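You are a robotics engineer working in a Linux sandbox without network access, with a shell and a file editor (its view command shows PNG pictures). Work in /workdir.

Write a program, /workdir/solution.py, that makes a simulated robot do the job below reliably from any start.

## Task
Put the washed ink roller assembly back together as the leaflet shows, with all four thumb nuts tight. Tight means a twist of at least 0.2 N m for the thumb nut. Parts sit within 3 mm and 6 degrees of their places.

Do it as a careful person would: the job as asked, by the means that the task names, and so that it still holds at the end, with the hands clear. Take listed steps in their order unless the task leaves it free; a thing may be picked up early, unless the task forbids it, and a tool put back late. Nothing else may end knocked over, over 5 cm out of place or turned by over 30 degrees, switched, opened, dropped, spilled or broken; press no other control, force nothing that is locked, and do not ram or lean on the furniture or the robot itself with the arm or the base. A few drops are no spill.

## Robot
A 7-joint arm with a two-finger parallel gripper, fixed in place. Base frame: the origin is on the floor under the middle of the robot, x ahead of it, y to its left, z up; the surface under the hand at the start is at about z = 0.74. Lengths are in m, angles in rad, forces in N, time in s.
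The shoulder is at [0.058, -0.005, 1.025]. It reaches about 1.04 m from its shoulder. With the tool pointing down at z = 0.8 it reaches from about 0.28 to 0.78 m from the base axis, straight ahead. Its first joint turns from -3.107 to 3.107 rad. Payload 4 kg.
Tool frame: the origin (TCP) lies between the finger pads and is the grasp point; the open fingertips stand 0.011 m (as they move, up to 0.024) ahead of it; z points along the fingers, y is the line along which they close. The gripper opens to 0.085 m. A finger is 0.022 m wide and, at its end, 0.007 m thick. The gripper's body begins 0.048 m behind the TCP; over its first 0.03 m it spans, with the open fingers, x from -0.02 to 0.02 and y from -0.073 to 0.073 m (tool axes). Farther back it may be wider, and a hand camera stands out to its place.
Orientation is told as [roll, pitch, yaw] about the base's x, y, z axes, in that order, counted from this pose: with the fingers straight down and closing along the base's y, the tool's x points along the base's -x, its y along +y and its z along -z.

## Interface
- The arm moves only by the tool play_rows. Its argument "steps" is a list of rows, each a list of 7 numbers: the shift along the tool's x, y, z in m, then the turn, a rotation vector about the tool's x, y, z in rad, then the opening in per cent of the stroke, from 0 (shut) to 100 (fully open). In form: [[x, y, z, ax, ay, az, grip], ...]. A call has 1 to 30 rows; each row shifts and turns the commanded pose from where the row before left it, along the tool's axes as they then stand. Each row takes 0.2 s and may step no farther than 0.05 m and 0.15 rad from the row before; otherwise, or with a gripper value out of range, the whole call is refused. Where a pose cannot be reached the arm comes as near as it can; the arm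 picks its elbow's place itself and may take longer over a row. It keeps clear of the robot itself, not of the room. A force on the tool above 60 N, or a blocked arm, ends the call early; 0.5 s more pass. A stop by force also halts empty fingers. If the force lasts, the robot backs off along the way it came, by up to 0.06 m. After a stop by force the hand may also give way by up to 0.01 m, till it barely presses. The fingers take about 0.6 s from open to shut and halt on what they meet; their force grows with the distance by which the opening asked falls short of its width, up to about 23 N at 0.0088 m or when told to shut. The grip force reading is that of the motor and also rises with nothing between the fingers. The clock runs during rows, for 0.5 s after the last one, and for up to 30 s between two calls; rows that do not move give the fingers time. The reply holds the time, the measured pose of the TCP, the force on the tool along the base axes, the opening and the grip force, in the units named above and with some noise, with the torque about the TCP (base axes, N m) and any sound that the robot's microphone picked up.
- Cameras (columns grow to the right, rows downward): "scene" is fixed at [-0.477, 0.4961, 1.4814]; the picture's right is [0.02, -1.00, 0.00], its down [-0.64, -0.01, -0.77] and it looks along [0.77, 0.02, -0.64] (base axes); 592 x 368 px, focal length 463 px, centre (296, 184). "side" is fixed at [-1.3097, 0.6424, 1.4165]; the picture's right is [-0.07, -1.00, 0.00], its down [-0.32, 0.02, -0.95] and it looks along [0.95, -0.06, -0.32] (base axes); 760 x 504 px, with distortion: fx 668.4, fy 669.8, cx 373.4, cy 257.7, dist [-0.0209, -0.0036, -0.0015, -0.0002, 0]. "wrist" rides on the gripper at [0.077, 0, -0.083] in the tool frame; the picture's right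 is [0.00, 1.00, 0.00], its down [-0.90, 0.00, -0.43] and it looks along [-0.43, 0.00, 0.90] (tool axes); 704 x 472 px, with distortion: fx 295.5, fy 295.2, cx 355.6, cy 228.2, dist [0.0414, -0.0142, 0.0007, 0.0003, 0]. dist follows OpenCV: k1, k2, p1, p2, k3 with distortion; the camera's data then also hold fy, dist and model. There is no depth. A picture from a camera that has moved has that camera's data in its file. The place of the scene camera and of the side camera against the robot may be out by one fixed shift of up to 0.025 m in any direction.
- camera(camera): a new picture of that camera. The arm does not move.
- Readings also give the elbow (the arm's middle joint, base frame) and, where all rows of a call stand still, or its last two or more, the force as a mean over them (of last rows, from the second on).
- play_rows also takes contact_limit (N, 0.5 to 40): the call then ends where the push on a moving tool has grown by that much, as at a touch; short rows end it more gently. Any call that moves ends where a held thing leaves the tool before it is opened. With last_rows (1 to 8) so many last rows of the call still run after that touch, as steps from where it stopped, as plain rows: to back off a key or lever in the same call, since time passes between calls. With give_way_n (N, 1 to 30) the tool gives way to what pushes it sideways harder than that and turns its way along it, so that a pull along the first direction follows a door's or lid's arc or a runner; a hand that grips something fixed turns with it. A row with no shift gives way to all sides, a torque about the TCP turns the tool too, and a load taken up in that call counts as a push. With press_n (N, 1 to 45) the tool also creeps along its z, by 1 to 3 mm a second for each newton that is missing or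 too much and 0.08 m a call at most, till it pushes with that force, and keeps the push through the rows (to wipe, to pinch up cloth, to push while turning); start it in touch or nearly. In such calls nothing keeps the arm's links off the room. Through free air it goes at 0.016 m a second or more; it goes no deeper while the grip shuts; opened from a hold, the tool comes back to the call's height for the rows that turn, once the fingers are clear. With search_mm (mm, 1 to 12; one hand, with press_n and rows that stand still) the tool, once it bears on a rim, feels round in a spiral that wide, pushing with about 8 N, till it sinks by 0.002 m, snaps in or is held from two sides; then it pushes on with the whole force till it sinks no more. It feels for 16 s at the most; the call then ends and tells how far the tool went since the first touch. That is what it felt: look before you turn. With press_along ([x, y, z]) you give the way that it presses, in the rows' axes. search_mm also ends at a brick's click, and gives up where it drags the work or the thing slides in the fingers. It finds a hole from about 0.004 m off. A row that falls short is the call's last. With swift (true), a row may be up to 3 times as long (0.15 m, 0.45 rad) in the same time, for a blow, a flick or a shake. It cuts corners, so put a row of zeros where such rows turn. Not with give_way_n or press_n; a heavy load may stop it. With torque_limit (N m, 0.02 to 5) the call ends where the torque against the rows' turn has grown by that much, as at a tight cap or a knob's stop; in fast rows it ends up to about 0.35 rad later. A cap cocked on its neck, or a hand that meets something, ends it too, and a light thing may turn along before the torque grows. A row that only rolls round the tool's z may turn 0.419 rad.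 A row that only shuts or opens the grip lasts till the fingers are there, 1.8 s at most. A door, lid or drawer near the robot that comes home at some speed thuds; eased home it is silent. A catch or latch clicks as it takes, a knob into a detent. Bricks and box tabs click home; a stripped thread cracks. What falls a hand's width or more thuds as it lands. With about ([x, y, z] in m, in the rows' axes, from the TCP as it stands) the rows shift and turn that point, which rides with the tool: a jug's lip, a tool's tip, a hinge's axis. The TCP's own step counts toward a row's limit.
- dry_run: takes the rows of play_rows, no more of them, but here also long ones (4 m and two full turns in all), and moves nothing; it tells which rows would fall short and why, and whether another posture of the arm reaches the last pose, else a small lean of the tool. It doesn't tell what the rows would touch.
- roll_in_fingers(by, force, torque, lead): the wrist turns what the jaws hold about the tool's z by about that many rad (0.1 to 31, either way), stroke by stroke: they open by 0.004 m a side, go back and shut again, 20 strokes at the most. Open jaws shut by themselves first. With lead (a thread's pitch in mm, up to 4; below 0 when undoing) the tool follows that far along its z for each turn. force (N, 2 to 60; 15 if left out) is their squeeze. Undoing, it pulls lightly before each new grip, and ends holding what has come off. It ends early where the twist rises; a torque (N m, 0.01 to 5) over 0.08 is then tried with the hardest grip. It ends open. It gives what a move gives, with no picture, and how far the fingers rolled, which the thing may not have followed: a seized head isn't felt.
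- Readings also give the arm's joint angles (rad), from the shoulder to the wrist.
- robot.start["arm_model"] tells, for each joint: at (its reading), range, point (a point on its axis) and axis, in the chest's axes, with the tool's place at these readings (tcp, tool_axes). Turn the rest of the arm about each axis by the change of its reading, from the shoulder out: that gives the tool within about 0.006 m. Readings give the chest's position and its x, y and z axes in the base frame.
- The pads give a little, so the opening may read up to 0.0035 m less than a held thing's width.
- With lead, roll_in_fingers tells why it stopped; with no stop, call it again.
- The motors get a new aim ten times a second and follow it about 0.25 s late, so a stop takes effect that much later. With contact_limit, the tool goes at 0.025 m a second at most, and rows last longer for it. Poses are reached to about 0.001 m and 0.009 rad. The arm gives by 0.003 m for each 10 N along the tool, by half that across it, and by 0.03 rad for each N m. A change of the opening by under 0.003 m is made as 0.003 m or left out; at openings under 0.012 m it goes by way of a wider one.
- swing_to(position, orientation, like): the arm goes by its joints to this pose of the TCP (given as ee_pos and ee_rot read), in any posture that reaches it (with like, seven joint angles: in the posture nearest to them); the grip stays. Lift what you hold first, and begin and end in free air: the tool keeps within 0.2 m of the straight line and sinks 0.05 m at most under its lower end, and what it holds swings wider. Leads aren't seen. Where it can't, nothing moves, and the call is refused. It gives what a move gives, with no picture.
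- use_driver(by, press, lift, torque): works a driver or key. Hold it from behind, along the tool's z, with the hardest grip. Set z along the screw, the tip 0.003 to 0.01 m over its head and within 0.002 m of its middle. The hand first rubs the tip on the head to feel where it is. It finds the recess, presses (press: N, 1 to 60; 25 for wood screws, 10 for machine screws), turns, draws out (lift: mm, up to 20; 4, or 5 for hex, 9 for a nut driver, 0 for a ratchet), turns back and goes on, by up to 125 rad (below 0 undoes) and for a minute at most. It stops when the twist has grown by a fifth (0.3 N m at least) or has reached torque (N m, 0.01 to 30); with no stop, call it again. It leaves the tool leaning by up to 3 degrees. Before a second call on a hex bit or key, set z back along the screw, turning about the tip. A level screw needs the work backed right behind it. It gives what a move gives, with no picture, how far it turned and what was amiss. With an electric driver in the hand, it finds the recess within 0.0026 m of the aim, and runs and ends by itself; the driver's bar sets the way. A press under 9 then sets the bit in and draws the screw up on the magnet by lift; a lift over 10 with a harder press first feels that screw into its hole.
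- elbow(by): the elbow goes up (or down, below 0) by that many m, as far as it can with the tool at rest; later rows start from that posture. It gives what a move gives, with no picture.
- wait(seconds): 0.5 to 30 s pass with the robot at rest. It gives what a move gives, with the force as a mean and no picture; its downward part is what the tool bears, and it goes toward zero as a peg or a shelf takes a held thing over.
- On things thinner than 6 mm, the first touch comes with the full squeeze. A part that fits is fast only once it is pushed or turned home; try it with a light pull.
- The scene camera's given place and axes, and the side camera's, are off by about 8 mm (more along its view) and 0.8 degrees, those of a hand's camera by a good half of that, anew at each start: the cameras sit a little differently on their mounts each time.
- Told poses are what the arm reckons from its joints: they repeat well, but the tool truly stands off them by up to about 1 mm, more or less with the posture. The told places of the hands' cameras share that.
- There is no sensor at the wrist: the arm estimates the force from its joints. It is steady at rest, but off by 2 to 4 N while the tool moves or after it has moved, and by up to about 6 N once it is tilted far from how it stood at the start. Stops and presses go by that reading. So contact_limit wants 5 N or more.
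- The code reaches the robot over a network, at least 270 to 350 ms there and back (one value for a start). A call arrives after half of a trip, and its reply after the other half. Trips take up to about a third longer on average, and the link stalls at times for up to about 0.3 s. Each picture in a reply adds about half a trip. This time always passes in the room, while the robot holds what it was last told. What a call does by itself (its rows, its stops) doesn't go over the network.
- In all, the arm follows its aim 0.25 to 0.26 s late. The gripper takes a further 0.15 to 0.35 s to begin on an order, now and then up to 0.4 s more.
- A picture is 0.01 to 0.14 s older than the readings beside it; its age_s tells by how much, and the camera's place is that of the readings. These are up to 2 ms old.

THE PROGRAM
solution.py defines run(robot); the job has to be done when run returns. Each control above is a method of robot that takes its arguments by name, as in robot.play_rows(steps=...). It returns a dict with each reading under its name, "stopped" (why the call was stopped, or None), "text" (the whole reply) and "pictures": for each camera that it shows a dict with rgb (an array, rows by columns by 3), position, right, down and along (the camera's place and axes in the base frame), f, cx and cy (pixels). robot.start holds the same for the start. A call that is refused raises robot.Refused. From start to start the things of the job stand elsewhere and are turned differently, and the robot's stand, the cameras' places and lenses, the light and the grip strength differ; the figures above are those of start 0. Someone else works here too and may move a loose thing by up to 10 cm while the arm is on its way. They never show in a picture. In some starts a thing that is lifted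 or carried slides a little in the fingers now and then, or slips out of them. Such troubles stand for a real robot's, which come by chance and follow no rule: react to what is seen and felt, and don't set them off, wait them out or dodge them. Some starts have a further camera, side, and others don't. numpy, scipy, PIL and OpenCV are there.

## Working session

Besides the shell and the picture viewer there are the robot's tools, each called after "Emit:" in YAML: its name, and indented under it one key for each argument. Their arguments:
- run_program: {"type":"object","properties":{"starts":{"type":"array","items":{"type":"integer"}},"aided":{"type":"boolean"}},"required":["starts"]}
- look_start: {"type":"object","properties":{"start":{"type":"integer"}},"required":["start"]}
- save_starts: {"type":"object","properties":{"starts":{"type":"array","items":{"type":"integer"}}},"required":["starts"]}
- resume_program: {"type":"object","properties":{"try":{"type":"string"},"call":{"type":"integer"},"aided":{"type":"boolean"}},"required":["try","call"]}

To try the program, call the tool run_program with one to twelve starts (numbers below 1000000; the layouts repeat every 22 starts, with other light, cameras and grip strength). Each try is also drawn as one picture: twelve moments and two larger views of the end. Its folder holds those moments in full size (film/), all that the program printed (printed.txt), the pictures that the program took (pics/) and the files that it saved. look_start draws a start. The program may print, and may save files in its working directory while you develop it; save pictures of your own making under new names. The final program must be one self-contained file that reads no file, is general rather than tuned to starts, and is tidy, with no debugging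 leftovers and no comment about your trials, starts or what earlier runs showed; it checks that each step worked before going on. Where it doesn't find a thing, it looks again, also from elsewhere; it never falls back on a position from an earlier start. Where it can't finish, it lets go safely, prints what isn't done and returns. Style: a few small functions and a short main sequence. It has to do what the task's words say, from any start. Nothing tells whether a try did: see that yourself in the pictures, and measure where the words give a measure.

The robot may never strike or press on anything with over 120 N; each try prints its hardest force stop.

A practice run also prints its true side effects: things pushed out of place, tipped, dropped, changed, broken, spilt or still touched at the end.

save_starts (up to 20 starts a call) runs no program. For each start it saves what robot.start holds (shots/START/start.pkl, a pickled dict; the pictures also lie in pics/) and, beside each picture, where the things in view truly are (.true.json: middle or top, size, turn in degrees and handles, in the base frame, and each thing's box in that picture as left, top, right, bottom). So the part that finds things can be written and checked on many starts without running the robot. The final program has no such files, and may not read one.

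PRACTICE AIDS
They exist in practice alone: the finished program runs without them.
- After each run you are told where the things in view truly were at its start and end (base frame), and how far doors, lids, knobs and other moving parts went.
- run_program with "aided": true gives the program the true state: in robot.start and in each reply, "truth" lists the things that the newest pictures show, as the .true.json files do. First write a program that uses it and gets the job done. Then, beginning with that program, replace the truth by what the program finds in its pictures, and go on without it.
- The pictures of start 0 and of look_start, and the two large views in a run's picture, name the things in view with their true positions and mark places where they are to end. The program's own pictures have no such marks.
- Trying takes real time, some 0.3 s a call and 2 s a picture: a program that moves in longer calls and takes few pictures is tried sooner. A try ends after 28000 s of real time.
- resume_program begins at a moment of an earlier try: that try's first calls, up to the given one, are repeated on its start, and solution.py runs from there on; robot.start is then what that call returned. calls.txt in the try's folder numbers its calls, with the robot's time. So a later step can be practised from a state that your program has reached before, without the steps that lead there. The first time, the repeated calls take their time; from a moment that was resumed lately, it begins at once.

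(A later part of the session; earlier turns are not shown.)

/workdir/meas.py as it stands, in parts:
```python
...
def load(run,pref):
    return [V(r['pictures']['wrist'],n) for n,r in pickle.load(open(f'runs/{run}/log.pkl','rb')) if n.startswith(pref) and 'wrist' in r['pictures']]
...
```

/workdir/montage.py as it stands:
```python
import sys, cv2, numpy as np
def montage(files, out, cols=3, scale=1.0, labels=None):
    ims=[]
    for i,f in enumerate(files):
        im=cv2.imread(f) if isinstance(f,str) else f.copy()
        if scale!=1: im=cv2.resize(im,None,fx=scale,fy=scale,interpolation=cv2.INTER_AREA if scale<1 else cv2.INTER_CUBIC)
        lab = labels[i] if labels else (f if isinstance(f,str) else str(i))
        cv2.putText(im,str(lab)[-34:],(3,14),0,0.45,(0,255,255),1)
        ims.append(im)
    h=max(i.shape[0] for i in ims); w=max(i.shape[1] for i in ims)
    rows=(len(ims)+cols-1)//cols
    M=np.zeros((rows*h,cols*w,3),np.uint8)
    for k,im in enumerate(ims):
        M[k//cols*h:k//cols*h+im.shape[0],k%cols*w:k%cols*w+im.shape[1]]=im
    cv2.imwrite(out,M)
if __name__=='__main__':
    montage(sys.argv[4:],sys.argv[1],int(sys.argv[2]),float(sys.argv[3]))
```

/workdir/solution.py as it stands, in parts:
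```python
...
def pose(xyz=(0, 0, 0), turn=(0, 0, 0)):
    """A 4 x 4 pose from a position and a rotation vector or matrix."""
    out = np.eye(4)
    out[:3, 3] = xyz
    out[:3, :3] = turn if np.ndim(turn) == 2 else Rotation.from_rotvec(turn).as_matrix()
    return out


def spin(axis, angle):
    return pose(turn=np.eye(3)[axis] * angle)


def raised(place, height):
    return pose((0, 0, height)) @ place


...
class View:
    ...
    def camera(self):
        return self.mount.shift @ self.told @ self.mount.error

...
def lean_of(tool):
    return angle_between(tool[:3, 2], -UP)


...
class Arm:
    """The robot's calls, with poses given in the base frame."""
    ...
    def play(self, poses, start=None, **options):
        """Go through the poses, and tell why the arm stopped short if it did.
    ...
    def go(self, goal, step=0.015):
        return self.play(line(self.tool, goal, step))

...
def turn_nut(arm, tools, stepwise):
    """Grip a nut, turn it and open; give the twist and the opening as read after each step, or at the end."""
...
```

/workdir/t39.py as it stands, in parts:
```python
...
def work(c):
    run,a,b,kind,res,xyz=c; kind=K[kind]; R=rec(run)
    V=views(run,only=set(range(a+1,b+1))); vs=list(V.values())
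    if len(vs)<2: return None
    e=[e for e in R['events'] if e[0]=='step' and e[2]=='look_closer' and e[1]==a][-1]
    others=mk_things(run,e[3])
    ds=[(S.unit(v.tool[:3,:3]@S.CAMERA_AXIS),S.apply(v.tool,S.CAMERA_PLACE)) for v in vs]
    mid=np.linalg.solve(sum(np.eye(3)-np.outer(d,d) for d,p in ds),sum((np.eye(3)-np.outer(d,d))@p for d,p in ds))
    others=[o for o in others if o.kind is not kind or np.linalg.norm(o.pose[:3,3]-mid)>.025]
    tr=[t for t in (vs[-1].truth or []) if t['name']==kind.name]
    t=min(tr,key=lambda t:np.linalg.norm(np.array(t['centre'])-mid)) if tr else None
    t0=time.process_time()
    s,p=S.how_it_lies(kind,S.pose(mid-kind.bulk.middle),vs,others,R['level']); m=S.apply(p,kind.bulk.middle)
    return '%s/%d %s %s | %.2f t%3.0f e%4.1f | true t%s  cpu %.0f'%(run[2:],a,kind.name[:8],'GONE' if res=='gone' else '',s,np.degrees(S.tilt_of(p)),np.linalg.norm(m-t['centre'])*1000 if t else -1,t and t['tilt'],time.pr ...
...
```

View /workdir/m030_wrist.png

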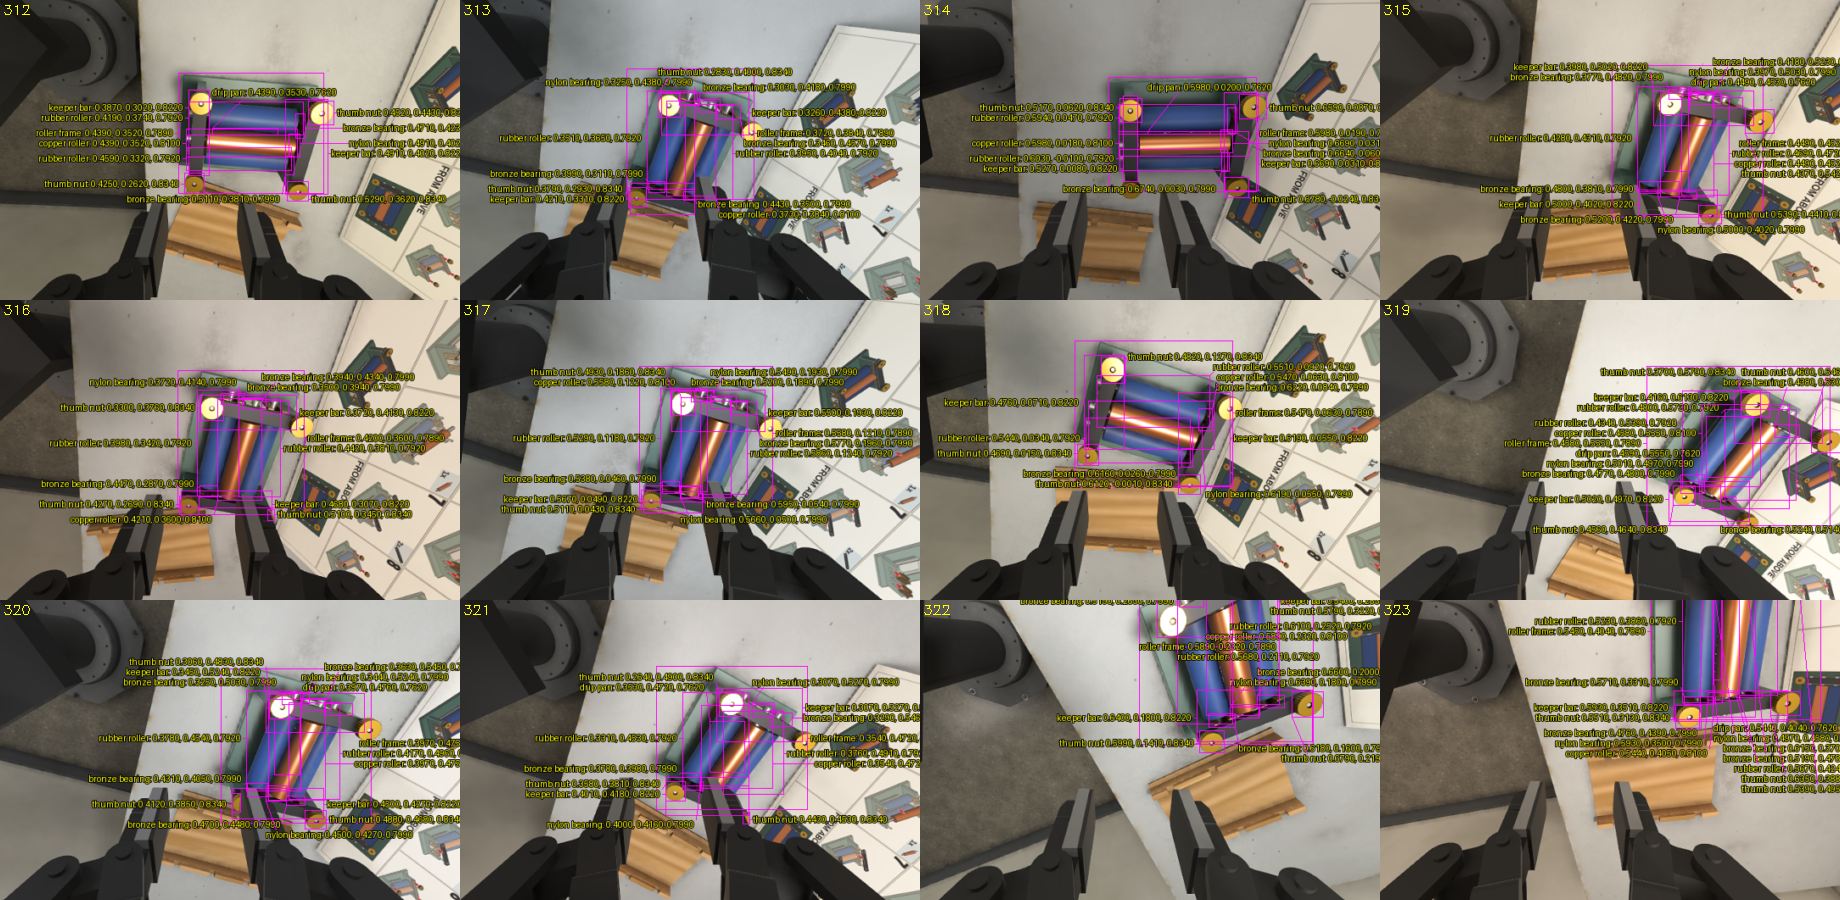

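```bash
cd /workdir && sed -n 1378,1397p solution.py; sed -n 1536,1624p solution.py; grep -n "TIGHT\|def roll\|def twist" solution.py; awk '$2>925 && $2<1565' runs/030_start314/calls.txt | awk '{printf "%.1f ", $2-p; p=$2} END{print ""}'
```

```text
            yield tool, way


def stroke_round(bench, nut):
    """Tool poses that turn a nut on its stud clockwise: as upright a hand as gives a full stroke."""
    strokes = [[]]
    for hold in holds(NUT, nut.pose, NUT.depth):
        if lean_of(inv(hold)) < NUT.pitch * DEG and max(map(len, strokes)) < 20:
            tools = [nut.pose @ spin(2, -0.12 * step) @ inv(hold) for step in range(72)]
            runs = groupby(tools, lambda tool: reachable(tool) and reachable(raised(tool, 0.03))
                           and bench.room(tool, width_of(NUT, hold) + PLAY, nut) > 2 * MM)
            strokes += [list(run) for free, run in runs if free]
    longest = max(strokes, key=len)
    if len(longest) < 8:
        raise Trouble('there is no room to turn the nut')
    return longest[max(len(longest) - 20, 0) // 2:][:20]


# ---------------------------------------------------------------- the job

def check(bench, thing):
    """Make sure by pictures that a thing sits in its seat."""
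    bench.arm.go(raised(bench.arm.tool, 0.05))
    view = bench.view()
    if not (bench.see_frame(view) and bench.sits(thing, [view])) and not bench.sits(thing, bench.find_frame()):
        bench.lose(thing, 'does not sit in its seat')


def turn_nut(arm, tools, stepwise):
    """Grip a nut, turn it and open; give the twist and the opening as read after each step, or at the end."""
    opening, readings = arm.aim, []
    arm.jaws(0)
    if arm.opening < 0.02:
        arm.jaws(opening)
        raise Trouble('the nut is not on its stud')
    for start, *part in zip(tools, tools[1:]) if stepwise else [tools]:
        arm.play(part, start)
        readings.append((arm.reading['moment'][2], arm.opening))
    arm.jaws(opening)
    return np.array(readings).T


def tighten(bench, nut):
    """Run a nut down its stud, stroke by stroke, until the pads ride over its knurl with twist enough."""
    arm, tools, idle = bench.arm, stroke_round(bench, nut), []
    turns = np.cumsum([0] + [np.linalg.norm(rotvec(inv(a) @ b)) for a, b in zip(tools, tools[1:])]) / (2 * np.pi)
    arm.aim = 0.026 + PLAY
    bench.move(raised(tools[0], 0.03))
    if arm.feel(tools[0]) > 2 * MM:
        raise Trouble('the fingers did not get round the nut')
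    travel, top = nut.seat[2, 3] - BAR_TOP * MM, nut.seat
    for done in np.arange(0, travel / MM / THREAD_LEAD + 5, turns[-1]):
        sunk = np.minimum((done + turns) * THREAD_LEAD * MM, travel)
        idle.append(arm.reading['moment'][2])
        twists, openings = turn_nut(arm, [raised(tool, -depth) for tool, depth in zip(tools, sunk)], sunk[0] == travel)
        nut.seat = raised(top, -sunk[-1])
        if np.ptp(openings) > 0.9 * MM and np.sort(twists)[-4:].mean() - np.median(idle) > 1.25 * TIGHT:
            return bench.place_frame(bench.frame.pose)
        back = [raised(tool, -sunk[-1]) for tool in tools[::-1]]
        arm.play(back[1:], back[0])
        if apart(arm.tool, back[-1]) > 2 * MM:
            arm.go(back[-1])
    raise Trouble('the nut did not come tight')


def fit_part(bench, kind, seat):
    """Do one step of the leaflet; after any trouble, go on from what is seen then."""
    for _ in range(10):
        try:
            if bench.held is not None:
                set_down(bench)
            if bench.in_seat(kind, seat) is None:
                take(bench, kind, seat)
                insert(bench, seat)
            thing = bench.in_seat(kind, seat)
            check(bench, thing)
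            if kind is NUT:
                tighten(bench, thing)
                check(bench, thing)
            return
        except Trouble as trouble:
            print(f'{trouble}; trying again')
    raise Trouble(f'the {kind.name} could not be fitted')


def leave(bench):
    """Put down what is held and take the hand away."""
    arm = bench.arm
    with suppress(Trouble):
        if bench.held is not None:
            set_down(bench)
    with suppress(Trouble):
        if bench.held is not None:
            arm.feel(raised(arm.tool, bench.level - arm.tool[2, 3]))
            let_go(bench)
        bench.move(from_polar(0.45, arm.stance[1], 1.05, 0, 0, 1.57))


def run(robot):
    bench, steps = Bench(robot), list(STEPS)
    try:
        survey(bench)
        while steps:
            fit_part(bench, *steps[0])
            steps.pop(0)
    except Trouble as trouble:
        print(f'Stopped, as {trouble}. Not fitted: {", ".join(kind.name for kind, _ in steps)}.')
    leave(bench)
41:TIGHT = 0.2                              # the twist that each nut has to take, N m
229:def roller_shape(radius):
352:def roller_kind(name, radius, colour, count, entry, drop):
1572:        if np.ptp(openings) > 0.9 * MM and np.sort(twists)[-4:].mean() - np.median(idle) > 1.25 * TIGHT:
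925.5 1.6 0.4 3.7 2.5 1.6 4.7 1.4 4.6 1.5 4.6 1.4 4.6 1.4 4.7 1.4 4.7 1.4 4.6 1.8 4.7 1.4 4.8 1.2 4.7 1.6 4.6 1.5 4.6 1.4 4.9 1.7 4.6 1.5 4.6 1.4 4.7 1.0 1.5 4.7 1.4 4.6 1.7 4.6 1.4 4.7 1.4 4.7 1.4 4.6 1.6 4.7 1.2 4.6 1.4 4.6 1.5 4.6 1.5 4.6 1.4 4.7 1.0 1.4 4.7 1.4 4.6 1.4 4.7 1.4 4.8 1.6 4.7 1.4 4.6 1.5 1.0 1.0 1.0 1.1 1.0 1.0 1.8 1.0 1.1 1.0 1.0 1.1 1.0 1.0 1.1 1.0 1.0 1.0 1.0 1.5 4.6 1.4 1.1 1.0 1.0 1.1 1.0 1.0 1.8 1.0 1.0 1.0 1.1 1.0 1.0 1.1 1.0 1.1 1.0 1.0 1.1 1.4 4.7 1.4 1.0 1.1 1.0 1.0 1.0 1.1 1.0 1.1 1.0 1.0 1.1 1.0 1.0 1.0 1.1 1.0 1.0 1.1 1.0 1.4 4.6 1.5 1.0 1.0 1.0 1.0 1.1 1.0 1.1 1.0 1.0 1.1 1.0 1.0 1.0 1.1 1.0 1.0 1.1 1.0 1.0 1.4 4.6 1.5 1.0 1.0 1.1 1.0 1.0 1.0 1.1 1.0 1.0 1.1 1.0 1.0 1.1 1.0 1.0 1.3 1.0 1.0 1.0 1.3 4.6 1.6 1.1 1.0 1.0 1.0 1.1 1.0 1.1 1.0 1.0 1.0 1.3 1.0 1.0 1.0 1.1 1.0 1.0 1.1 1.0 1.5 4.6 1.4 1.0 1.1 1.0 1.0 1.0 1.0 1.1 1.0 1.0 1.1 1.0 1.0 1.1 1.2 1.0 1.1 1.2 1.2 1.1 1.4 4.7 1.5 1.0 1.0 1.0 1.0 1.1 1.0 1.0 1.0 1.1 1.0 1.0 1.1 1.0 1.0 1.0 1.1 1.0 1.1 1.0 1.4 4.6 1.6 1.1 1.0 1.0 1.0 1.0 1.1 1.0 1.1 1.0 1.0 1.0 1.1 1.0 1.0 1.0 1.1 1.0 1.0 1.1 1.4 4.7 1.4 1.0 1.1 1.0 1.0 1.1 1.7 1.1 1.0 1.0 1.1 1.0 1.0 1.8 1.0 1.1 1.0 1.0 1.0 1.1 1.4 4.7 1.6 1.0 1.8 1.1 1.0 1.0 1.0 1.0 1.8 1.0 1.0 1.1 1.0 1.2 1.1 1.0 1.1 1.0 1.0 1.0 1.5 4.6 1.4 1.3 1.0 1.1 1.0 1.0 1.1 1.0 1.0 1.0 1.1 1.0 1.0 1.1 1.0 1.0 1.1 1.0 1.0 1.0 1.5 4.6 1.4 1.0 1.1 1.0 1.1 1.0 1.0 1.0 1.0 1.1 1.0 1.0 1.0 1.0 1.1 1.0 1.0 1.1 1.0 1.0 1.4 4.7 1.4 1.1 1.1 1.0 1.0 1.0 1.1 1.0 1.1 1.0 1.0 1.0 1.0 1.1 1.0 1.0 1.1 1.0 1.0 1.0 1.5 1.6 0.3 4.4 0.3 4.1 1.4 1.7 4.7 0.4 3.1 0.3 9.4 1.4 1.6 0.4 3.7 
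```

```bash
cd /workdir && python - <<'E'
import glob,cv2
from montage import montage
fs=[sorted(glob.glob(f'runs/030_start{s}/film/*'))[-1] for s in range(312,324)]
montage(fs,'m030_end.png',cols=3,scale=1.0,labels=[str(s) for s in range(312,324)])
E
```

```text
(no output)
```

View /workdir/m030_end.png

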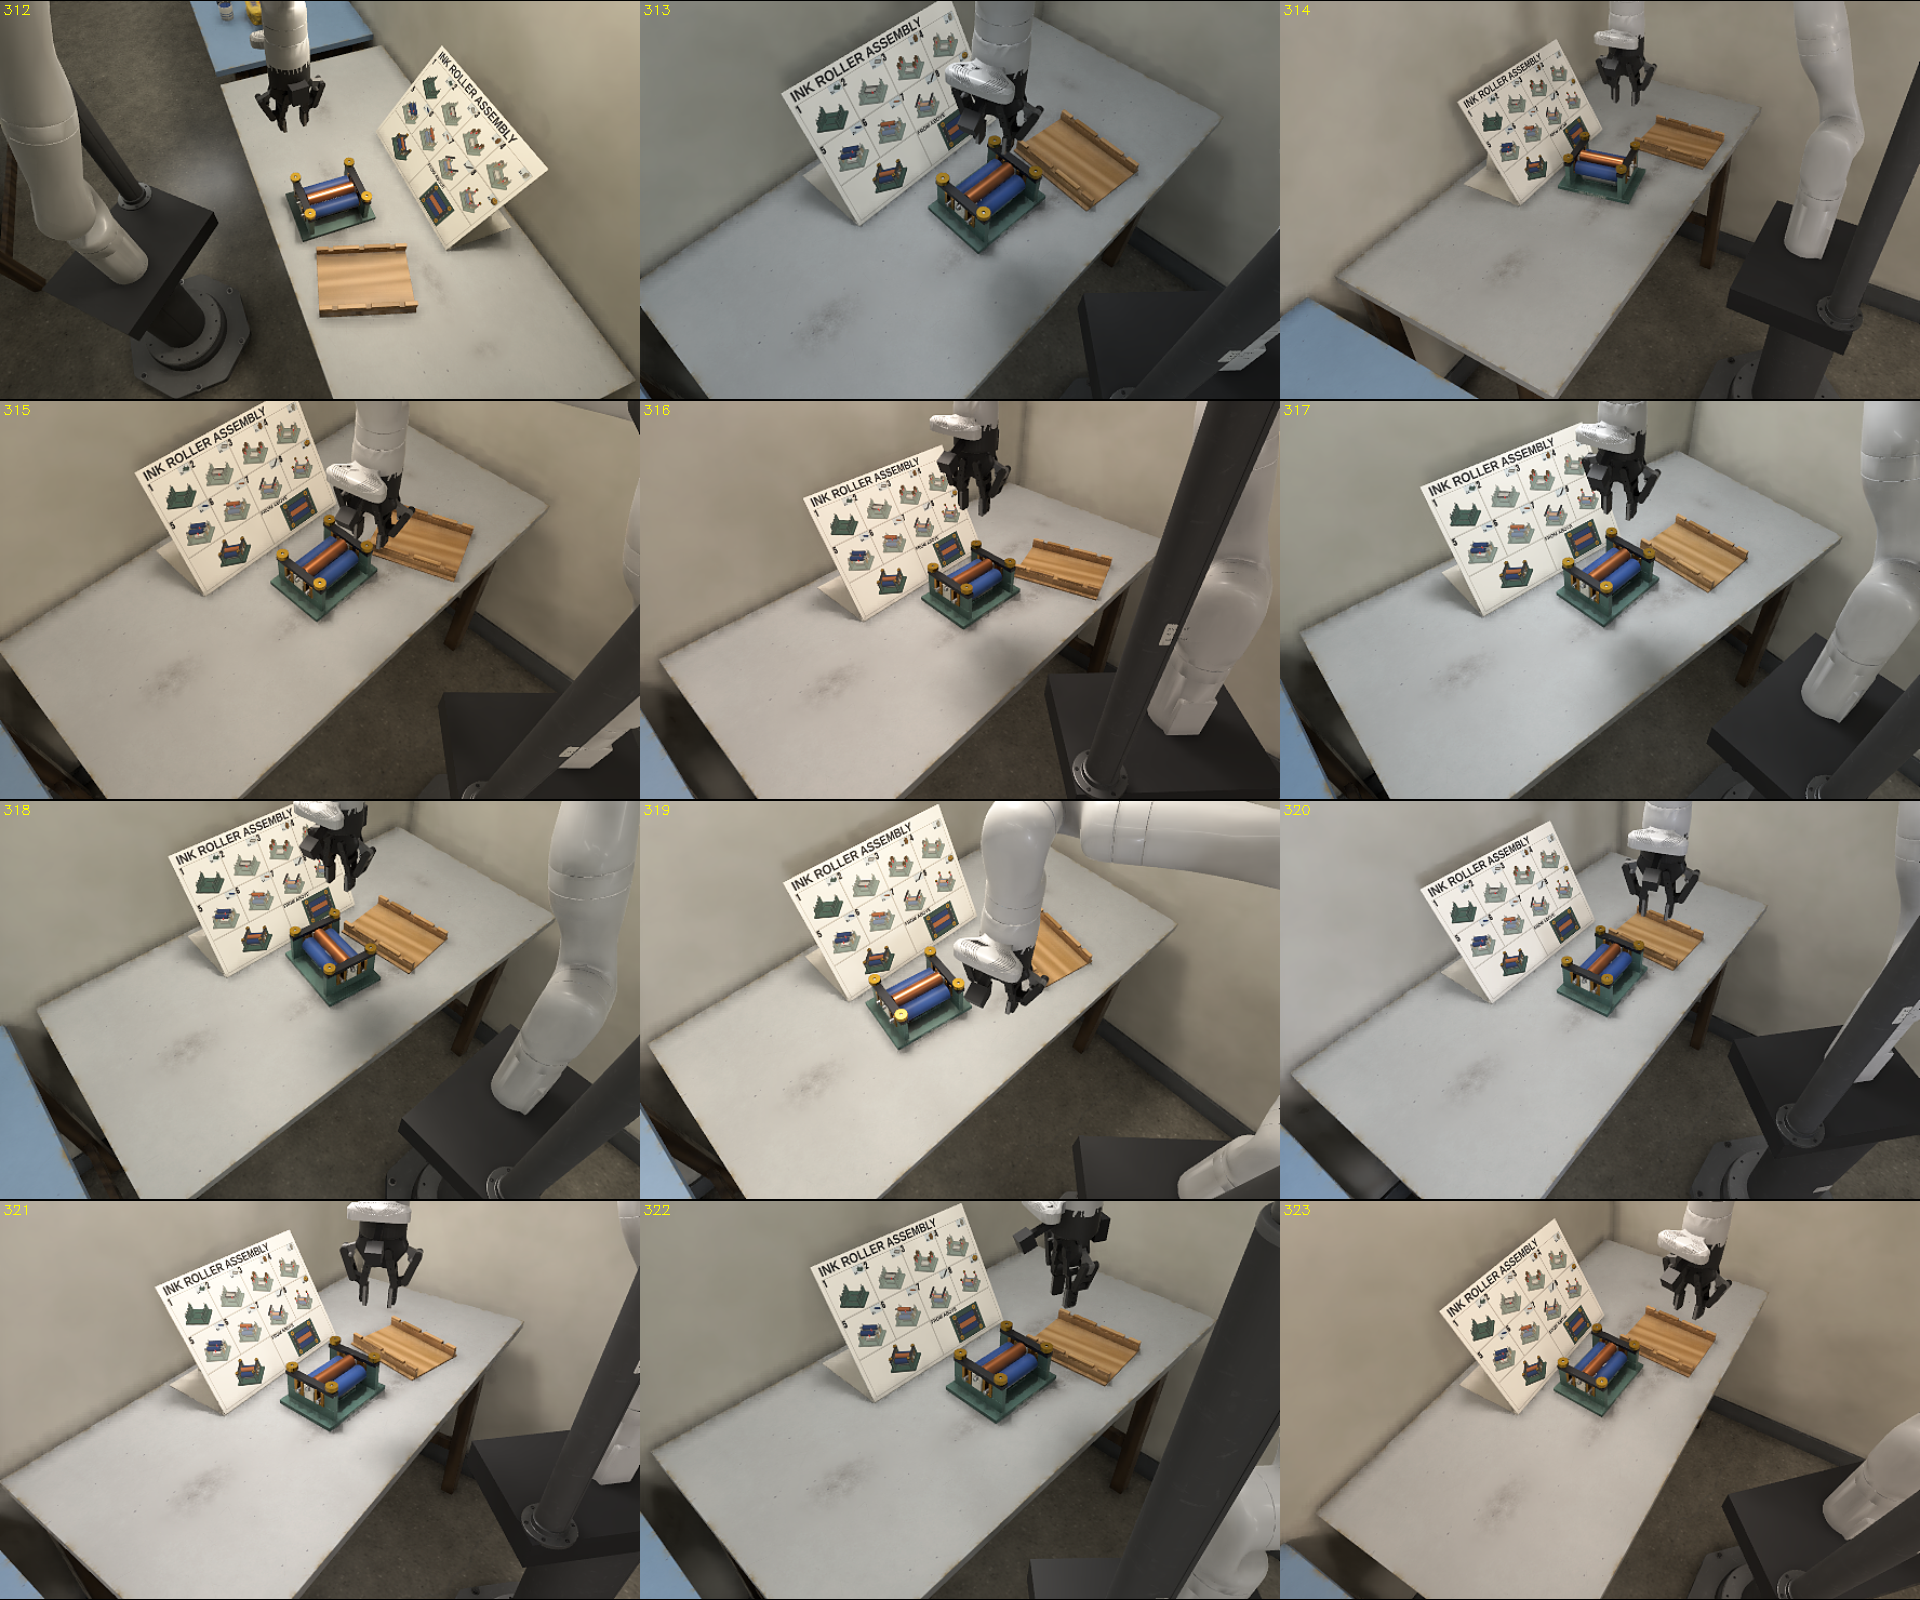

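```bash
cd /workdir && grep -n "^class Arm" -A135 solution.py; head -5 runs/030_start314/calls.txt; awk '$2>900 && $2<1165' runs/030_start314/calls.txt | awk '{printf "%s:%s:%.1f:%s ", $1,$2,$2-p,substr($4,1,3); p=$2} END{print ""}'
```

```text
755:class Arm:
756-    """The robot's calls, with poses given in the base frame."""
757-
758-    def __init__(self, robot):
759-        self.robot, self.reading = robot, robot.start
760-        self.aim = STROKE       # the opening that the next rows ask for
761-
762-    @property
763-    def tool(self):
764-        turn = Rotation.from_euler('xyz', self.reading['ee_rot']).as_matrix()
765-        return pose(self.reading['ee_pos'], turn @ FINGERS_DOWN)
766-
767-    @property
768-    def opening(self):
769-        return self.reading['opening']
770-
771-    @property
772-    def stance(self):
773-        """The tool's polar pose, with the roll counted as the last joint counts it."""
774-        stance = polar(self.tool)
775-        stance[5] += 2 * np.pi * round((self.reading['joint angles'][6] - stance[5]) / (2 * np.pi))
776-        return stance
777-
778-    def call(self, name, **arguments):
779-        """Make a call that moves, and tell why it stopped if it did."""
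780-        try:
781-            self.reading = getattr(self.robot, name)(**arguments)
782-        except self.robot.Refused as refusal:
783-            raise Trouble(f'{name} was refused: {refusal}') from None
784-        return self.reading['stopped']
785-
786-    def play(self, poses, start=None, **options):
787-        """Go through the poses, and tell why the arm stopped short if it did.
788-
789-        `start` is the pose last asked for, where a fixed thing in the fingers pulls the hand off it.
790-        """
791-        steps = [inv(a) @ b for a, b in zip([self.tool if start is None else start] + poses, poses)]
792-        grip = min(100 * self.aim / STROKE, 100)
793-        rows = [[float(value) for value in (*step[:3, 3], *rotvec(step), grip)] for step in steps]
794-        for first in range(0, len(rows), 30):
795-            stopped = self.call('play_rows', steps=rows[first:first + 30], **options)
796-            if stopped:
797-                return stopped
798-        return None
799-
800-    def feel(self, *goals, gentle=8 * MM):
801-        """Go by straight ways until something is touched, slowly at the end; tell how far too high it ended."""
802-        last = ([self.tool] + list(goals))[-2]
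803-        slow = pose(unit(last[:3, 3] - goals[-1][:3, 3]) * min(gentle, apart(last, goals[-1]))) @ goals[-1]
804-        corners = [self.tool, *goals[:-1], slow]
805-        poses = [tool for a, b in zip(corners, corners[1:]) for tool in line(a, b, 0.03)]
806-        self.play(poses + line(slow, goals[-1], 2 * MM), contact_limit=7)
807-        return self.tool[2, 3] - goals[-1][2, 3]
808-
809-    def press(self, poses, force, **options):
810-        """Press straight down with a force, and keep it up through the poses."""
811-        self.play([self.tool] * 3 + poses, press_n=force, press_along=(-UP @ self.tool[:3, :3]).tolist(), **options)
812-
813-    def go(self, goal, step=0.015):
814-        return self.play(line(self.tool, goal, step))
815-
816-    def jaws(self, opening):
817-        self.aim = opening
818-        self.play([self.tool])
819-
820-    def straighten(self):
821-        """Take up the posture with the elbow up and the wrist's roll near its middle, if there is a way to it."""
822-        azimuth = np.clip(self.stance[1], -1.3, 1.3)
823-        tool = from_polar(0.45, azimuth, 1.1, 0, 0, 1.57)
824-        angles = Rotation.from_matrix(tool[:3, :3] @ FINGERS_DOWN).as_euler('xyz')
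825-        with suppress(Trouble):
826-            self.call('swing_to', position=tool[:3, 3].tolist(), orientation=angles.tolist(),
827-                      like=[float(azimuth), 0.3, 0, 1.4, 0, 1.4, 1.57])
828-
829-
830-# ---------------------------------------------------------------- knowing where things are
831-
832-FREE = [4 * MM] * 3 + [0.2] * 3     # the slack of a thing that need not lie level
833-NARROW, WIDE = (4, 3, 2, 1.5), (10, 6, 4, 3, 2, 1.5)        # how many pixels a fit looks to each side, round by round
834-
835-
836-def best(pairs):
837-    return max(pairs, key=lambda pair: pair[0], default=(0.0, None))
838-
839-
840-def refit(kind, place, views, others, reaches=(6, 4, 3, 2, 1.5), slack=None):
841-    """The match and pose of a thing near this pose; with no slack given, it keeps its height and tilt."""
842-    if slack is None:
843-        slack = np.r_[~upright_axis(place) * 3 * MM, upright_axis(place) * 0.1]
844-    place = fit(kind.shape, place, views, slack, others, reaches)
845-    return match(kind, place, views, others), place
846-
847-
848-def beyond(sides, place):
849-    """How far a pose lies outside a convex outline on the table."""
850-    return max((sides @ np.r_[place[:2, 3], 1]).max(), 0)
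851-
852-
853-class Bench:
854-    """What is known of the things on the table, and the looks and moves that go by it."""
855-
856-    def __init__(self, robot):
857-        self.arm = Arm(robot)
858-        self.things = []
859-        self.level = TABLE_Z
860-        self.mount = Mount(robot.start['pictures']['wrist'], self.arm.tool)
861-        self.table = None       # the sides of the part of the table that is known
862-        self.ground = np.zeros((1, 3))      # the same with the robot, between which there are no walls
863-        self.barred = []        # tool poses that could not be reached
864-        self.held = None        # the thing in the fingers
865-        self.hold = None        # its pose in the tool frame
866-        self.lost = None        # a thing that has to be found again
867-        scene = robot.start['pictures']['scene']
868-        along = np.array(scene['along'])
869-        spot = scene['position'] + along * (TABLE_Z - scene['position'][2]) / along[2] - SHOULDER
870-        self.azimuth = np.arctan2(spot[1], spot[0])     # where the scene camera looks
871-
872-    @property
873-    def frame(self):
874-        return next(thing for thing in self.things if thing.kind is FRAME)
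875-
876-    @property
877-    def middle(self):
878-        return from_polar(0.56, self.azimuth, self.level, 0, 0, 0)[:3, 3]
879-
880-    def loose(self, *kinds):
881-        return [thing for thing in self.things if thing.kind in kinds and thing.seat is None]
882-
883-    def missing(self, kind):
884-        return kind.count - sum(thing.kind is kind for thing in self.things)
885-
886-    def in_seat(self, kind, seat):
887-        return next((thing for thing in self.things
888-                     if thing.kind is kind and thing.seat is not None and apart(thing.seat, seat) < 0.01), None)
889-
890-    def besides(self, *left_out):
1 3.5 s swing_to
2 5.9 s play_rows
3 6.2 s camera
4 8.5 s play_rows
5 8.8 s camera
359:900.1:900.1:pla 360:901.5:1.4:pla 361:903.2:1.7:pla 362:908.0:4.8:pla 363:908.4:0.4:cam 364:911.9:3.5:pla 365:912.3:0.4:cam 366:924.1:11.8:pla 367:925.5:1.4:pla 368:927.1:1.6:pla 369:927.5:0.4:cam 370:931.2:3.7:pla 371:933.7:2.5:pla 372:935.3:1.6:pla 373:940.0:4.7:pla 374:941.4:1.4:pla 375:946.0:4.6:pla 376:947.5:1.5:pla 377:952.1:4.6:pla 378:953.5:1.4:pla 379:958.1:4.6:pla 380:959.5:1.4:pla 381:964.2:4.7:pla 382:965.6:1.4:pla 383:970.3:4.7:pla 384:971.7:1.4:pla 385:976.3:4.6:pla 386:978.1:1.8:pla 387:982.8:4.7:pla 388:984.2:1.4:pla 389:989.0:4.8:pla 390:990.2:1.2:pla 391:994.9:4.7:pla 392:996.5:1.6:pla 393:1001.1:4.6:pla 394:1002.6:1.5:pla 395:1007.2:4.6:pla 396:1008.6:1.4:pla 397:1013.5:4.9:pla 398:1015.2:1.7:pla 399:1019.8:4.6:pla 400:1021.3:1.5:pla 401:1025.9:4.6:pla 402:1027.3:1.4:pla 403:1032.0:4.7:pla 404:1033.0:1.0:pla 405:1034.5:1.5:pla 406:1039.2:4.7:pla 407:1040.6:1.4:pla 408:1045.2:4.6:pla 409:1046.9:1.7:pla 410:1051.5:4.6:pla 411:1052.9:1.4:pla 412:1057.6:4.7:pla 413:1059.0:1.4:pla 414:1063.7:4.7:pla 415:1065.1:1.4:pla 416:1069.7:4.6:pla 417:1071.3:1.6:pla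 418:1076.0:4.7:pla 419:1077.2:1.2:pla 420:1081.8:4.6:pla 421:1083.2:1.4:pla 422:1087.8:4.6:pla 423:1089.3:1.5:pla 424:1093.9:4.6:pla 425:1095.4:1.5:pla 426:1100.0:4.6:pla 427:1101.4:1.4:pla 428:1106.1:4.7:pla 429:1107.1:1.0:pla 430:1108.5:1.4:pla 431:1113.2:4.7:pla 432:1114.6:1.4:pla 433:1119.2:4.6:pla 434:1120.6:1.4:pla 435:1125.3:4.7:pla 436:1126.7:1.4:pla 437:1131.5:4.8:pla 438:1133.1:1.6:pla 439:1137.8:4.7:pla 440:1139.2:1.4:pla 441:1143.8:4.6:pla 442:1145.3:1.5:pla 443:1146.3:1.0:pla 444:1147.3:1.0:pla 445:1148.3:1.0:pla 446:1149.4:1.1:pla 447:1150.4:1.0:pla 448:1151.4:1.0:pla 449:1153.2:1.8:pla 450:1154.2:1.0:pla 451:1155.3:1.1:pla 452:1156.3:1.0:pla 453:1157.3:1.0:pla 454:1158.4:1.1:pla 455:1159.4:1.0:pla 456:1160.4:1.0:pla 457:1161.5:1.1:pla 458:1162.5:1.0:pla 459:1163.5:1.0:pla 460:1164.5:1.0:pla 
```

```bash
cd /workdir && sed -n 1,75p solution.py; sed -n 1484,1535p solution.py
```

```text
"""Reassemble the ink roller unit in the order of its leaflet.

Edge models of the parts are matched to the hand camera's pictures. Every part is looked at before
it is gripped, measured again in the fingers over the frame, felt into its seat and then checked.
"""
from contextlib import suppress
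from dataclasses import dataclass, replace
from functools import cached_property, lru_cache
from itertools import groupby, product
from typing import NamedTuple

import cv2
import numpy as np
from scipy.spatial import ConvexHull
from scipy.spatial.transform import Rotation

MM = 0.001
DEG = np.pi / 180
TABLE_Z = 0.74                           # first guess; measured with the frame
SHOULDER = np.array([0.06, 0.0, 1.025])
UPPER_ARM, FOREARM, WRIST_TO_TCP = 0.421, 0.314, 0.31
LONGEST_REACH = 0.724                    # from the shoulder to the wrist
FINGERS_DOWN = np.diag([-1.0, 1.0, -1.0])
CAMERA_PLACE, CAMERA_AXIS = np.array([0.077, 0, -0.083]), np.array([-0.43, 0, 0.9])
UP = np.array([0.0, 0.0, 1.0])
STROKE = 0.085                           # the gripper's widest opening
PAD = 0.011                              # half a finger's width
THIN = 0.0025                            # an opening under which the fingers are empty
PLAY = 0.010                             # how much wider than a thing the fingers open
DEEP = 30                                # how far below a toppled thing's top the fingertips may go, mm
DRAG = 0.06                              # how far a thing is drawn to get it clear of others
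HOVER = 0.065                            # how far the hand stands back to look at a thing
CLEAR = 0.112                            # height over the table that clears the frame wherever it stands
PITCHES = (0, -10, 10, -20, 20, -32, 32, -45, 45, -56, 56)      # leans of the hand to try, degrees
SLANTS = 12                              # how many directions of edges a search tells apart
RUNG, RUNGS = 6, 16                      # the step of a search in height, mm, and how many it takes
SURE = 0.4                               # a match that counts as found
PLAIN = 0.5                              # a match that needs no comparing with others
LIKELY = 0.3                             # a match that will do where a thing is expected
FAINT = 0.2                              # a match that is worth a closer look
TIGHT = 0.2                              # the twist that each nut has to take, N m

inv = np.linalg.inv


class Trouble(Exception):
    """A step that cannot be finished."""


# ---------------------------------------------------------------- poses

def pose(xyz=(0, 0, 0), turn=(0, 0, 0)):
    """A 4 x 4 pose from a position and a rotation vector or matrix."""
    out = np.eye(4)
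    out[:3, 3] = xyz
    out[:3, :3] = turn if np.ndim(turn) == 2 else Rotation.from_rotvec(turn).as_matrix()
    return out


def spin(axis, angle):
    return pose(turn=np.eye(3)[axis] * angle)


def raised(place, height):
    return pose((0, 0, height)) @ place


def backed(tool, distance):
    return tool @ pose((0, 0, -distance))


def apply(place, points):
    return points @ place[:3, :3].T + place[:3, 3]


            bench.barred.clear()
            bench.lose(things[0], 'cannot be reached')
    raise Trouble(f'no {kind.name} can be held as its seat needs')


def aim_at(bench, seat):
    """Where in the frame the held thing is to be let go, and the tool's pose for that."""
    kind, place = bench.held.kind, seating(bench, bench.held, seat, bench.hold)
    if place is None or abs(bench.arm.opening - width_of(kind, bench.hold) + MM) > 3.5 * MM:
        raise Trouble(f'the {kind.name} cannot go into its seat as it is held')
    return place, bench.frame.pose @ place @ inv(bench.hold)


def line_up(bench, seat):
    """Carry the held thing over its seat and measure it and the frame; tell whether it may go down from here."""
    _, tool = aim_at(bench, seat)
    bench.move(raised(tool, bench.clear_height(tool) - tool[2, 3]))
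    view = bench.view()
    bench.see_held(view)
    return bench.see_frame(view) and np.abs(polar(aim_at(bench, seat)[1]) - polar(tool)).max() < 0.3


def lower(bench, seat, search):
    """Feel the held thing down into its seat, searching so many mm round, and let it go; tell whether it went in."""
    arm, thing, kind = bench.arm, bench.held, bench.held.kind
    place, tool = aim_at(bench, seat)
    past = 4 * MM if np.isclose(place[2, 3], seat[2, 3]) else 0
    over, end = raised(tool, seat[2, 3] - place[2, 3] + (kind.entry + 6) * MM), raised(tool, -past)
    short = arm.feel(raised(tool, arm.tool[2, 3] - tool[2, 3]), over, end, gentle=apart(over, end) - 3 * MM) - past
    bench.check_hold()
    if not bench.see_frame(bench.view()):
        return False
    if short > 2 * MM or kind.entry < 6:
        arm.press([], 10, search_mm=search)
        bench.check_hold()
    if arm.tool[2, 3] - tool[2, 3] > max(2.5, kind.entry / 6) * MM:
        return False
    let_go(bench)
    thing.seat = pose(seat[:3, 3], place[:3, :3])
    bench.place_frame(bench.frame.pose)
    return True


def insert(bench, seat):
    """Put the held thing into its seat; where that fails, look at the frame from all sides and try again."""
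    for search in (3, 4, 6):
        if line_up(bench, seat) and lower(bench, seat, search):
            return
        bench.find_frame()
    raise Trouble(f'the {bench.held.kind.name} did not go in')
```

```bash
cd /workdir && python - <<'E'
src=open('final_v10.py').read()
head=src[:src.index('def run(robot):')]
probe='''
def run(robot):
    arm = Arm(robot)
    print('start', arm.reading['ee_pos'], arm.reading['ee_rot'], arm.opening, arm.reading['moment'])
    def nut():
        r = robot.camera(camera='wrist')
        ns = [t for t in r.get('truth', []) if 'nut' in str(t.get('name', t))]
        return ns
    ns = nut()
    print(ns)
    tool0 = arm.tool
    centre = tool0[:3, 3].copy()
    try:
        ps = [np.array(t.get('middle', t.get('top'))) for t in ns]
        p = min(ps, key=lambda p: np.linalg.norm(p - centre))
        print('nut', p, 'off', p - centre)
        if lean_of(tool0) > 0.1 and np.linalg.norm(p - centre) < 0.03:
            centre = p
    except Exception as e:
        print('no truth', e)
    tools = [pose(centre) @ spin(2, -0.12 * k) @ pose(-centre) @ tool0 for k in range(20)]
    arm.aim = 0.036
    for s in range(15):
        idle = arm.reading['moment'][2]
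        tw, op = turn_nut(arm, tools, True)
        print(s, 'idle %.3f' % idle, 'top4-idle %.3f' % (np.sort(tw)[-4:].mean() - idle), 'ptp %.2f' % (np.ptp(op) * 1000),
              np.round(tw, 2).tolist(), np.round(op * 1000, 1).tolist())
        back = tools[::-1]
        arm.play(back[1:], back[0])
        if s % 3 == 0:
            ns = nut()
            print([t for t in ns if np.linalg.norm(np.array(t.get('middle', t.get('top')))[:2] - centre[:2]) < 0.03])
    arm.go(raised(arm.tool, 0.08))
'''
open('probe314.py','w').write(head+probe)
E
cp probe314.py solution.py; python -c "import json,glob; f=sorted(glob.glob('shots/*/pics/*wrist.true.json'))[0]; d=json.load(open(f)); print(type(d), (d if isinstance(d,list) else list(d.items()))[:2])"
```

```text
<class 'dict'> [('time_s', 0.0), ('things', [{'name': 'roller frame', 'centre': [0.38, 0.454, 0.789], 'size': [0.2, 0.15, 0.099], 'yaw': -33.0, 'tilt': 0, 'foot_top_z': [0.74, 0.839], 'box': [532, -17, 723, 208]}, {'name': 'drip pan', 'centre': [0.258, 0.356, 0.748], 'size': [0.1, 0.056, 0.016], 'yaw': -57.0, 'tilt': 0, 'foot_top_z': [0.74, 0.756], 'box': [542, -18, 623, 22]}, {'name': 'bronze bearing', 'centre': [0.351, 0.262, 0.758], 'size': [0.019, 0.026, 0.036], 'yaw': 16.0, 'tilt': 0, 'foot_top_z': [0.74, 0.776], 'box': [467, 55, 508, 84]}, {'name': 'bronze bearing', 'centre': [0.073, 0.602, 0.758], 'size': [0.019, 0.026, 0.036], 'yaw': 10.0, 'tilt': 0, 'foot_top_z': [0.74, 0.776]}, {'name': 'nylon bearing', 'centre': [0.262, 0.623, 0.758], 'size': [0.019, 0.026, 0.036], 'yaw': 57.0, 'tilt': 0, 'foot_top_z': [0.74, 0.776]}, {'name': 'nylon bearing', 'centre': [0.309, 0.596, 0.758], 'size': [0.019, 0.026, 0.036], 'yaw': -155.0, 'tilt': 0, 'foot_top_z': [0.74, 0.776]}, {'name': 'bronze bearing', 'centre': [0.056, 0.76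, 0.758], 'size': [0.019, 0.026, 0.036], 'yaw': -19.0, 'tilt': 0, 'foot_top_z': [0.74, 0.776]}, {'name': 'bronze bearing', 'centre': [0.11, 0.491, 0.758], 'size': [0.019, 0.026, 0.036], 'yaw': 49.0, 'tilt': 0, 'foot_top_z': [0.74, 0.776]}, {'name': 'rubber roller', 'centre': [0.547, 0.302, 0.769], 'size': [0.176, 0.036, 0.036], 'yaw': -48.0, 'tilt': 9, 'foot_top_z': [0.748, 0.789], 'box': [434, 195, 558, 281]}, {'name': 'copper roller', 'centre': [0.603, 0.353, 0.769], 'size': [0.176, 0.03, 0.03], 'yaw': -48.0, 'tilt': 9, 'foot_top_z': [0.752, 0.786], 'box': [479, 236, 585, 303]}, {'name': 'rubber roller', 'centre': [0.491, 0.252, 0.769], 'size': [0.176, 0.036, 0.036], 'yaw': -48.0, 'tilt': 9, 'foot_top_z': [0.748, 0.789], 'box': [400, 149, 528, 245]}, {'name': 'keeper bar', 'centre': [0.218, 0.829, 0.745], 'size': [0.018, 0.136, 0.01], 'yaw': -175.0, 'tilt': 0, 'foot_top_z': [0.74, 0.75]}, {'name': 'keeper bar', 'centre': [0.184, 0.601, 0.745], 'size': [0.018, 0.136, 0.01], 'yaw': 66.0, 'tilt': 0, 'foot_top_z': [0.74, 0.75]}, {'name': 'thumb nut', 'centre': [0.058, 0.544, 0.747], 'size': [0.026, 0.026, 0.014], 'yaw': -116.0, 'tilt': 0, 'foot_top_z': [0.74, 0.754]}, {'name': 'thumb nut', 'centre': [-0.011, 0.629, 0.747], 'size': [0.026, 0.026, 0.014], 'yaw': -30.0, 'tilt': 0, 'foot_top_z': [0.74, 0.754]}, {'name': 'thumb nut', 'centre': [0.708, 0.252, 0.747], 'size': [0.026, 0.026, 0.014], 'yaw': 72.0, 'tilt': 0, 'foot_top_z': [0.74, 0.754], 'box': [425, 314, 444, 332]}])]
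```

```bash
cd /workdir && python - <<'E'
s=open('probe314.py').read()
s=s.replace("t.get('middle', t.get('top'))","t['centre']")
s=s.replace("""        r = robot.camera(camera='wrist')
        ns = [t for t in r.get('truth', []) if 'nut' in str(t.get('name', t))]""","""        r = robot.camera(camera='wrist')
        tr = r.get('truth', [])
        tr = tr['things'] if isinstance(tr, dict) else tr
        ns = [t for t in tr if 'nut' in t['name']]""")
open('probe314.py','w').write(s)
E
cp probe314.py solution.py; tail -36 solution.py | head -14
```

```text
def run(robot):
    arm = Arm(robot)
    print('start', arm.reading['ee_pos'], arm.reading['ee_rot'], arm.opening, arm.reading['moment'])
    def nut():
        r = robot.camera(camera='wrist')
        tr = r.get('truth', [])
        tr = tr['things'] if isinstance(tr, dict) else tr
        ns = [t for t in tr if 'nut' in t['name']]
        return ns
    ns = nut()
    print(ns)
    tool0 = arm.tool
```

Emit:
resume_program:
  try: "030_start314"
  call: 441
  aided: true

```text
start 314: the program ran to its end; ended at 1564 s after 337 calls; force stops 0; side effects: none; picture: runs/031_start314/film.png
truly, at the start (base frame, m): roller frame middle [0.598, 0.019, 0.789], turned -170.0 degrees; drip pan middle [0.411, 0.045, 0.748], turned -43.0 degrees; bronze bearing middle [0.562, 0.202, 0.758], turned 160.0 degrees; bronze bearing middle [0.44, 0.142, 0.758], turned 115.0 degrees; nylon bearing middle [0.64, 0.25, 0.758], turned 29.0 degrees; nylon bearing middle [0.827, 0.271, 0.758], turned 79.0 degrees; bronze bearing middle [0.456, 0.285, 0.758], turned 97.0 degrees; bronze bearing middle [0.602, 0.394, 0.758], turned 42.0 degrees; rubber roller middle [0.491, -0.245, 0.769], turned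 -90.0 degrees; copper roller middle [0.566, -0.245, 0.769], turned -90.0 degrees; rubber roller middle [0.416, -0.245, 0.769], turned -90.0 degrees; keeper bar middle [0.555, 0.329, 0.745], turned -79.0 degrees; keeper bar middle [0.454, 0.522, 0.745], turned 78.0 degrees; thumb nut middle [0.684, 0.444, 0.747], turned -91.0 degrees; thumb nut middle [0.483, 0.43, 0.747], turned -79.0 degrees; thumb nut middle [0.561, -0.388, 0.747], turned 127.0 degrees
truly, at the end (base frame, m): roller frame middle [0.598, 0.019, 0.789], turned -170.0 degrees; drip pan middle [0.598, 0.02, 0.762], turned 9.0 degrees; bronze bearing middle [0.532, -0.022, 0.799], turned 10.0 degrees; bronze bearing middle [0.522, 0.035, 0.799], turned 10.0 degrees; nylon bearing middle [0.527, 0.006, 0.799], turned 10.0 degrees; nylon bearing middle [0.669, 0.031, 0.799], turned 10.0 degrees; bronze bearing middle [0.674, 0.003, 0.799], turned 10.0 degrees; bronze bearing middle [0.664, 0.06, 0.799], turned 10.0 degrees; rubber roller middle [0.603, -0.01, 0.792], turned 10.0 degrees; copper roller middle [0.598, 0.018, 0.81], turned 10.0 degrees; rubber roller middle [0.594, 0.047, 0.792], turned 10.0 degrees; keeper bar middle [0.527, 0.008, 0.822], turned -170.0 degrees; keeper bar middle [0.669, 0.031, 0.822], turned 10.0 degrees; thumb nut middle [0.684, 0.444, 0.747], turned -91.0 degrees; thumb nut middle [0.483, 0.43, 0.747], turned -79.0 degrees; thumb nut middle [0.517, 0.062, 0.834], turned 128.0 degrees
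 'tilt': 0, 'foot_top_z': [0.827, 0.841]}]
7 idle -0.080 top4-idle 0.370 ptp 1.50 [0.09, -0.22, 0.01, 0.3, 0.09, 0.19, 0.15, 0.06, -0.11, 0.14, 0.38, 0.22, 0.26, 0.05, 0.06, -0.11, 0.11, 0.15, 0.12] [25.5, 24.9, 24.0, 24.4, 25.3, 25.5, 25.5, 25.3, 24.9, 24.0, 24.9, 25.5, 25.5, 25.5, 25.3, 24.0, 24.4, 25.3, 25.5]
8 idle -0.010 top4-idle 0.307 ptp 2.00 [0.11, -0.01, -0.13, 0.23, 0.39, 0.05, -0.01, 0.15, -0.11, 0.01, 0.19, 0.18, 0.05, -0.07, 0.03, -0.12, 0.12, 0.26, 0.31] [25.5, 25.3, 24.0, 24.4, 25.3, 25.5, 25.5, 25.5, 24.9, 23.5, 24.9, 25.3, 25.5, 25.5, 25.3, 24.4, 24.4, 25.3, 25.5]
9 idle -0.190 top4-idle 0.477 ptp 1.50 [0.05, -0.17, 0.14, 0.27, 0.35, 0.04, 0.1, 0.1, -0.1, -0.02, 0.16, -0.01, 0.11, 0.12, 0.11, -0.09, 0.33, 0.2, 0.09] [25.5, 25.3, 24.4, 24.4, 25.3, 25.5, 25.5, 25.5, 24.9, 24.0, 24.9, 25.3, 25.5, 25.5, 25.3, 24.4, 24.0, 24.9, 25.5]
[{'name': 'thumb nut', 'centre': [0.517, 0.062, 0.834], 'size': [0.026, 0.026, 0.014], 'yaw': 131.0, 'tilt': 0, 'foot_top_z': [0.827, 0.841]}]
10 idle -0.100 top4-idle 0.402 ptp 1.50 [-0.05, 0.01, -0.15, 0.4, 0.24, 0.24, 0.0, 0.11, -0.14, 0.09, 0.05, 0.26, 0.3, 0.03, 0.1, -0.06, 0.14, 0.22, 0.25] [25.5, 25.3, 24.4, 24.0, 25.3, 25.5, 25.5, 25.5, 24.9, 24.0, 24.4, 25.3, 25.5, 25.5, 25.3, 24.4, 24.0, 24.9, 25.5]
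11 idle -0.090 top4-idle 0.448 ptp 1.50 [0.06, -0.05, 0.03, 0.18, 0.3, 0.33, 0.32, -0.05, 0.06, 0.0, 0.31, 0.47, 0.02, 0.06, 0.12, -0.11, -0.01, 0.3, 0.13] [25.5, 25.3, 24.4, 24.0, 24.9, 25.5, 25.5, 25.5, 24.9, 24.0, 24.4, 25.3, 25.5, 25.5, 25.3, 24.4, 24.0, 24.9, 25.5]
12 idle -0.050 top4-idle 0.330 ptp 1.50 [0.13, -0.04, -0.03, 0.2, 0.37, 0.17, 0.13, 0.03, -0.02, -0.06, 0.24, 0.2, 0.12, -0.2, 0.12, -0.05, 0.16, 0.31, 0.11] [25.5, 25.3, 24.4, 24.0, 24.9, 25.5, 25.5, 25.5, 25.3, 24.0, 24.4, 25.3, 25.5, 25.5, 25.3, 24.9, 24.0, 24.9, 25.5]
[{'name': 'thumb nut', 'centre': [0.517, 0.062, 0.834], 'size': [0.026, 0.026, 0.014], 'yaw': 129.0, 'tilt': 0, 'foot_top_z': [0.827, 0.841]}]
13 idle -0.020 top4-idle 0.247 ptp 2.00 [0.22, 0.23, 0.02, 0.24, 0.2, 0.04, 0.07, 0.01, -0.08, -0.11, 0.22, 0.12, 0.05, 0.04, 0.11, -0.03, 0.22, 0.2, 0.13] [25.5, 25.3, 24.9, 24.0, 24.9, 25.5, 25.5, 25.5, 25.3, 24.0, 24.4, 25.3, 25.5, 25.5, 25.5, 24.9, 23.5, 24.9, 25.3]
14 idle 0.110 top4-idle 0.140 ptp 2.00 [0.05, 0.01, -0.01, 0.24, 0.19, 0.08, 0.11, -0.06, 0.03, -0.04, 0.2, 0.11, 0.15, 0.06, 0.06, 0.05, 0.09, 0.26, 0.3] [25.5, 25.3, 24.9, 23.5, 24.9, 25.5, 25.5, 25.5, 25.3, 24.4, 24.4, 25.3, 25.5, 25.5, 25.5, 24.9, 24.0, 24.9, 25.3]
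```

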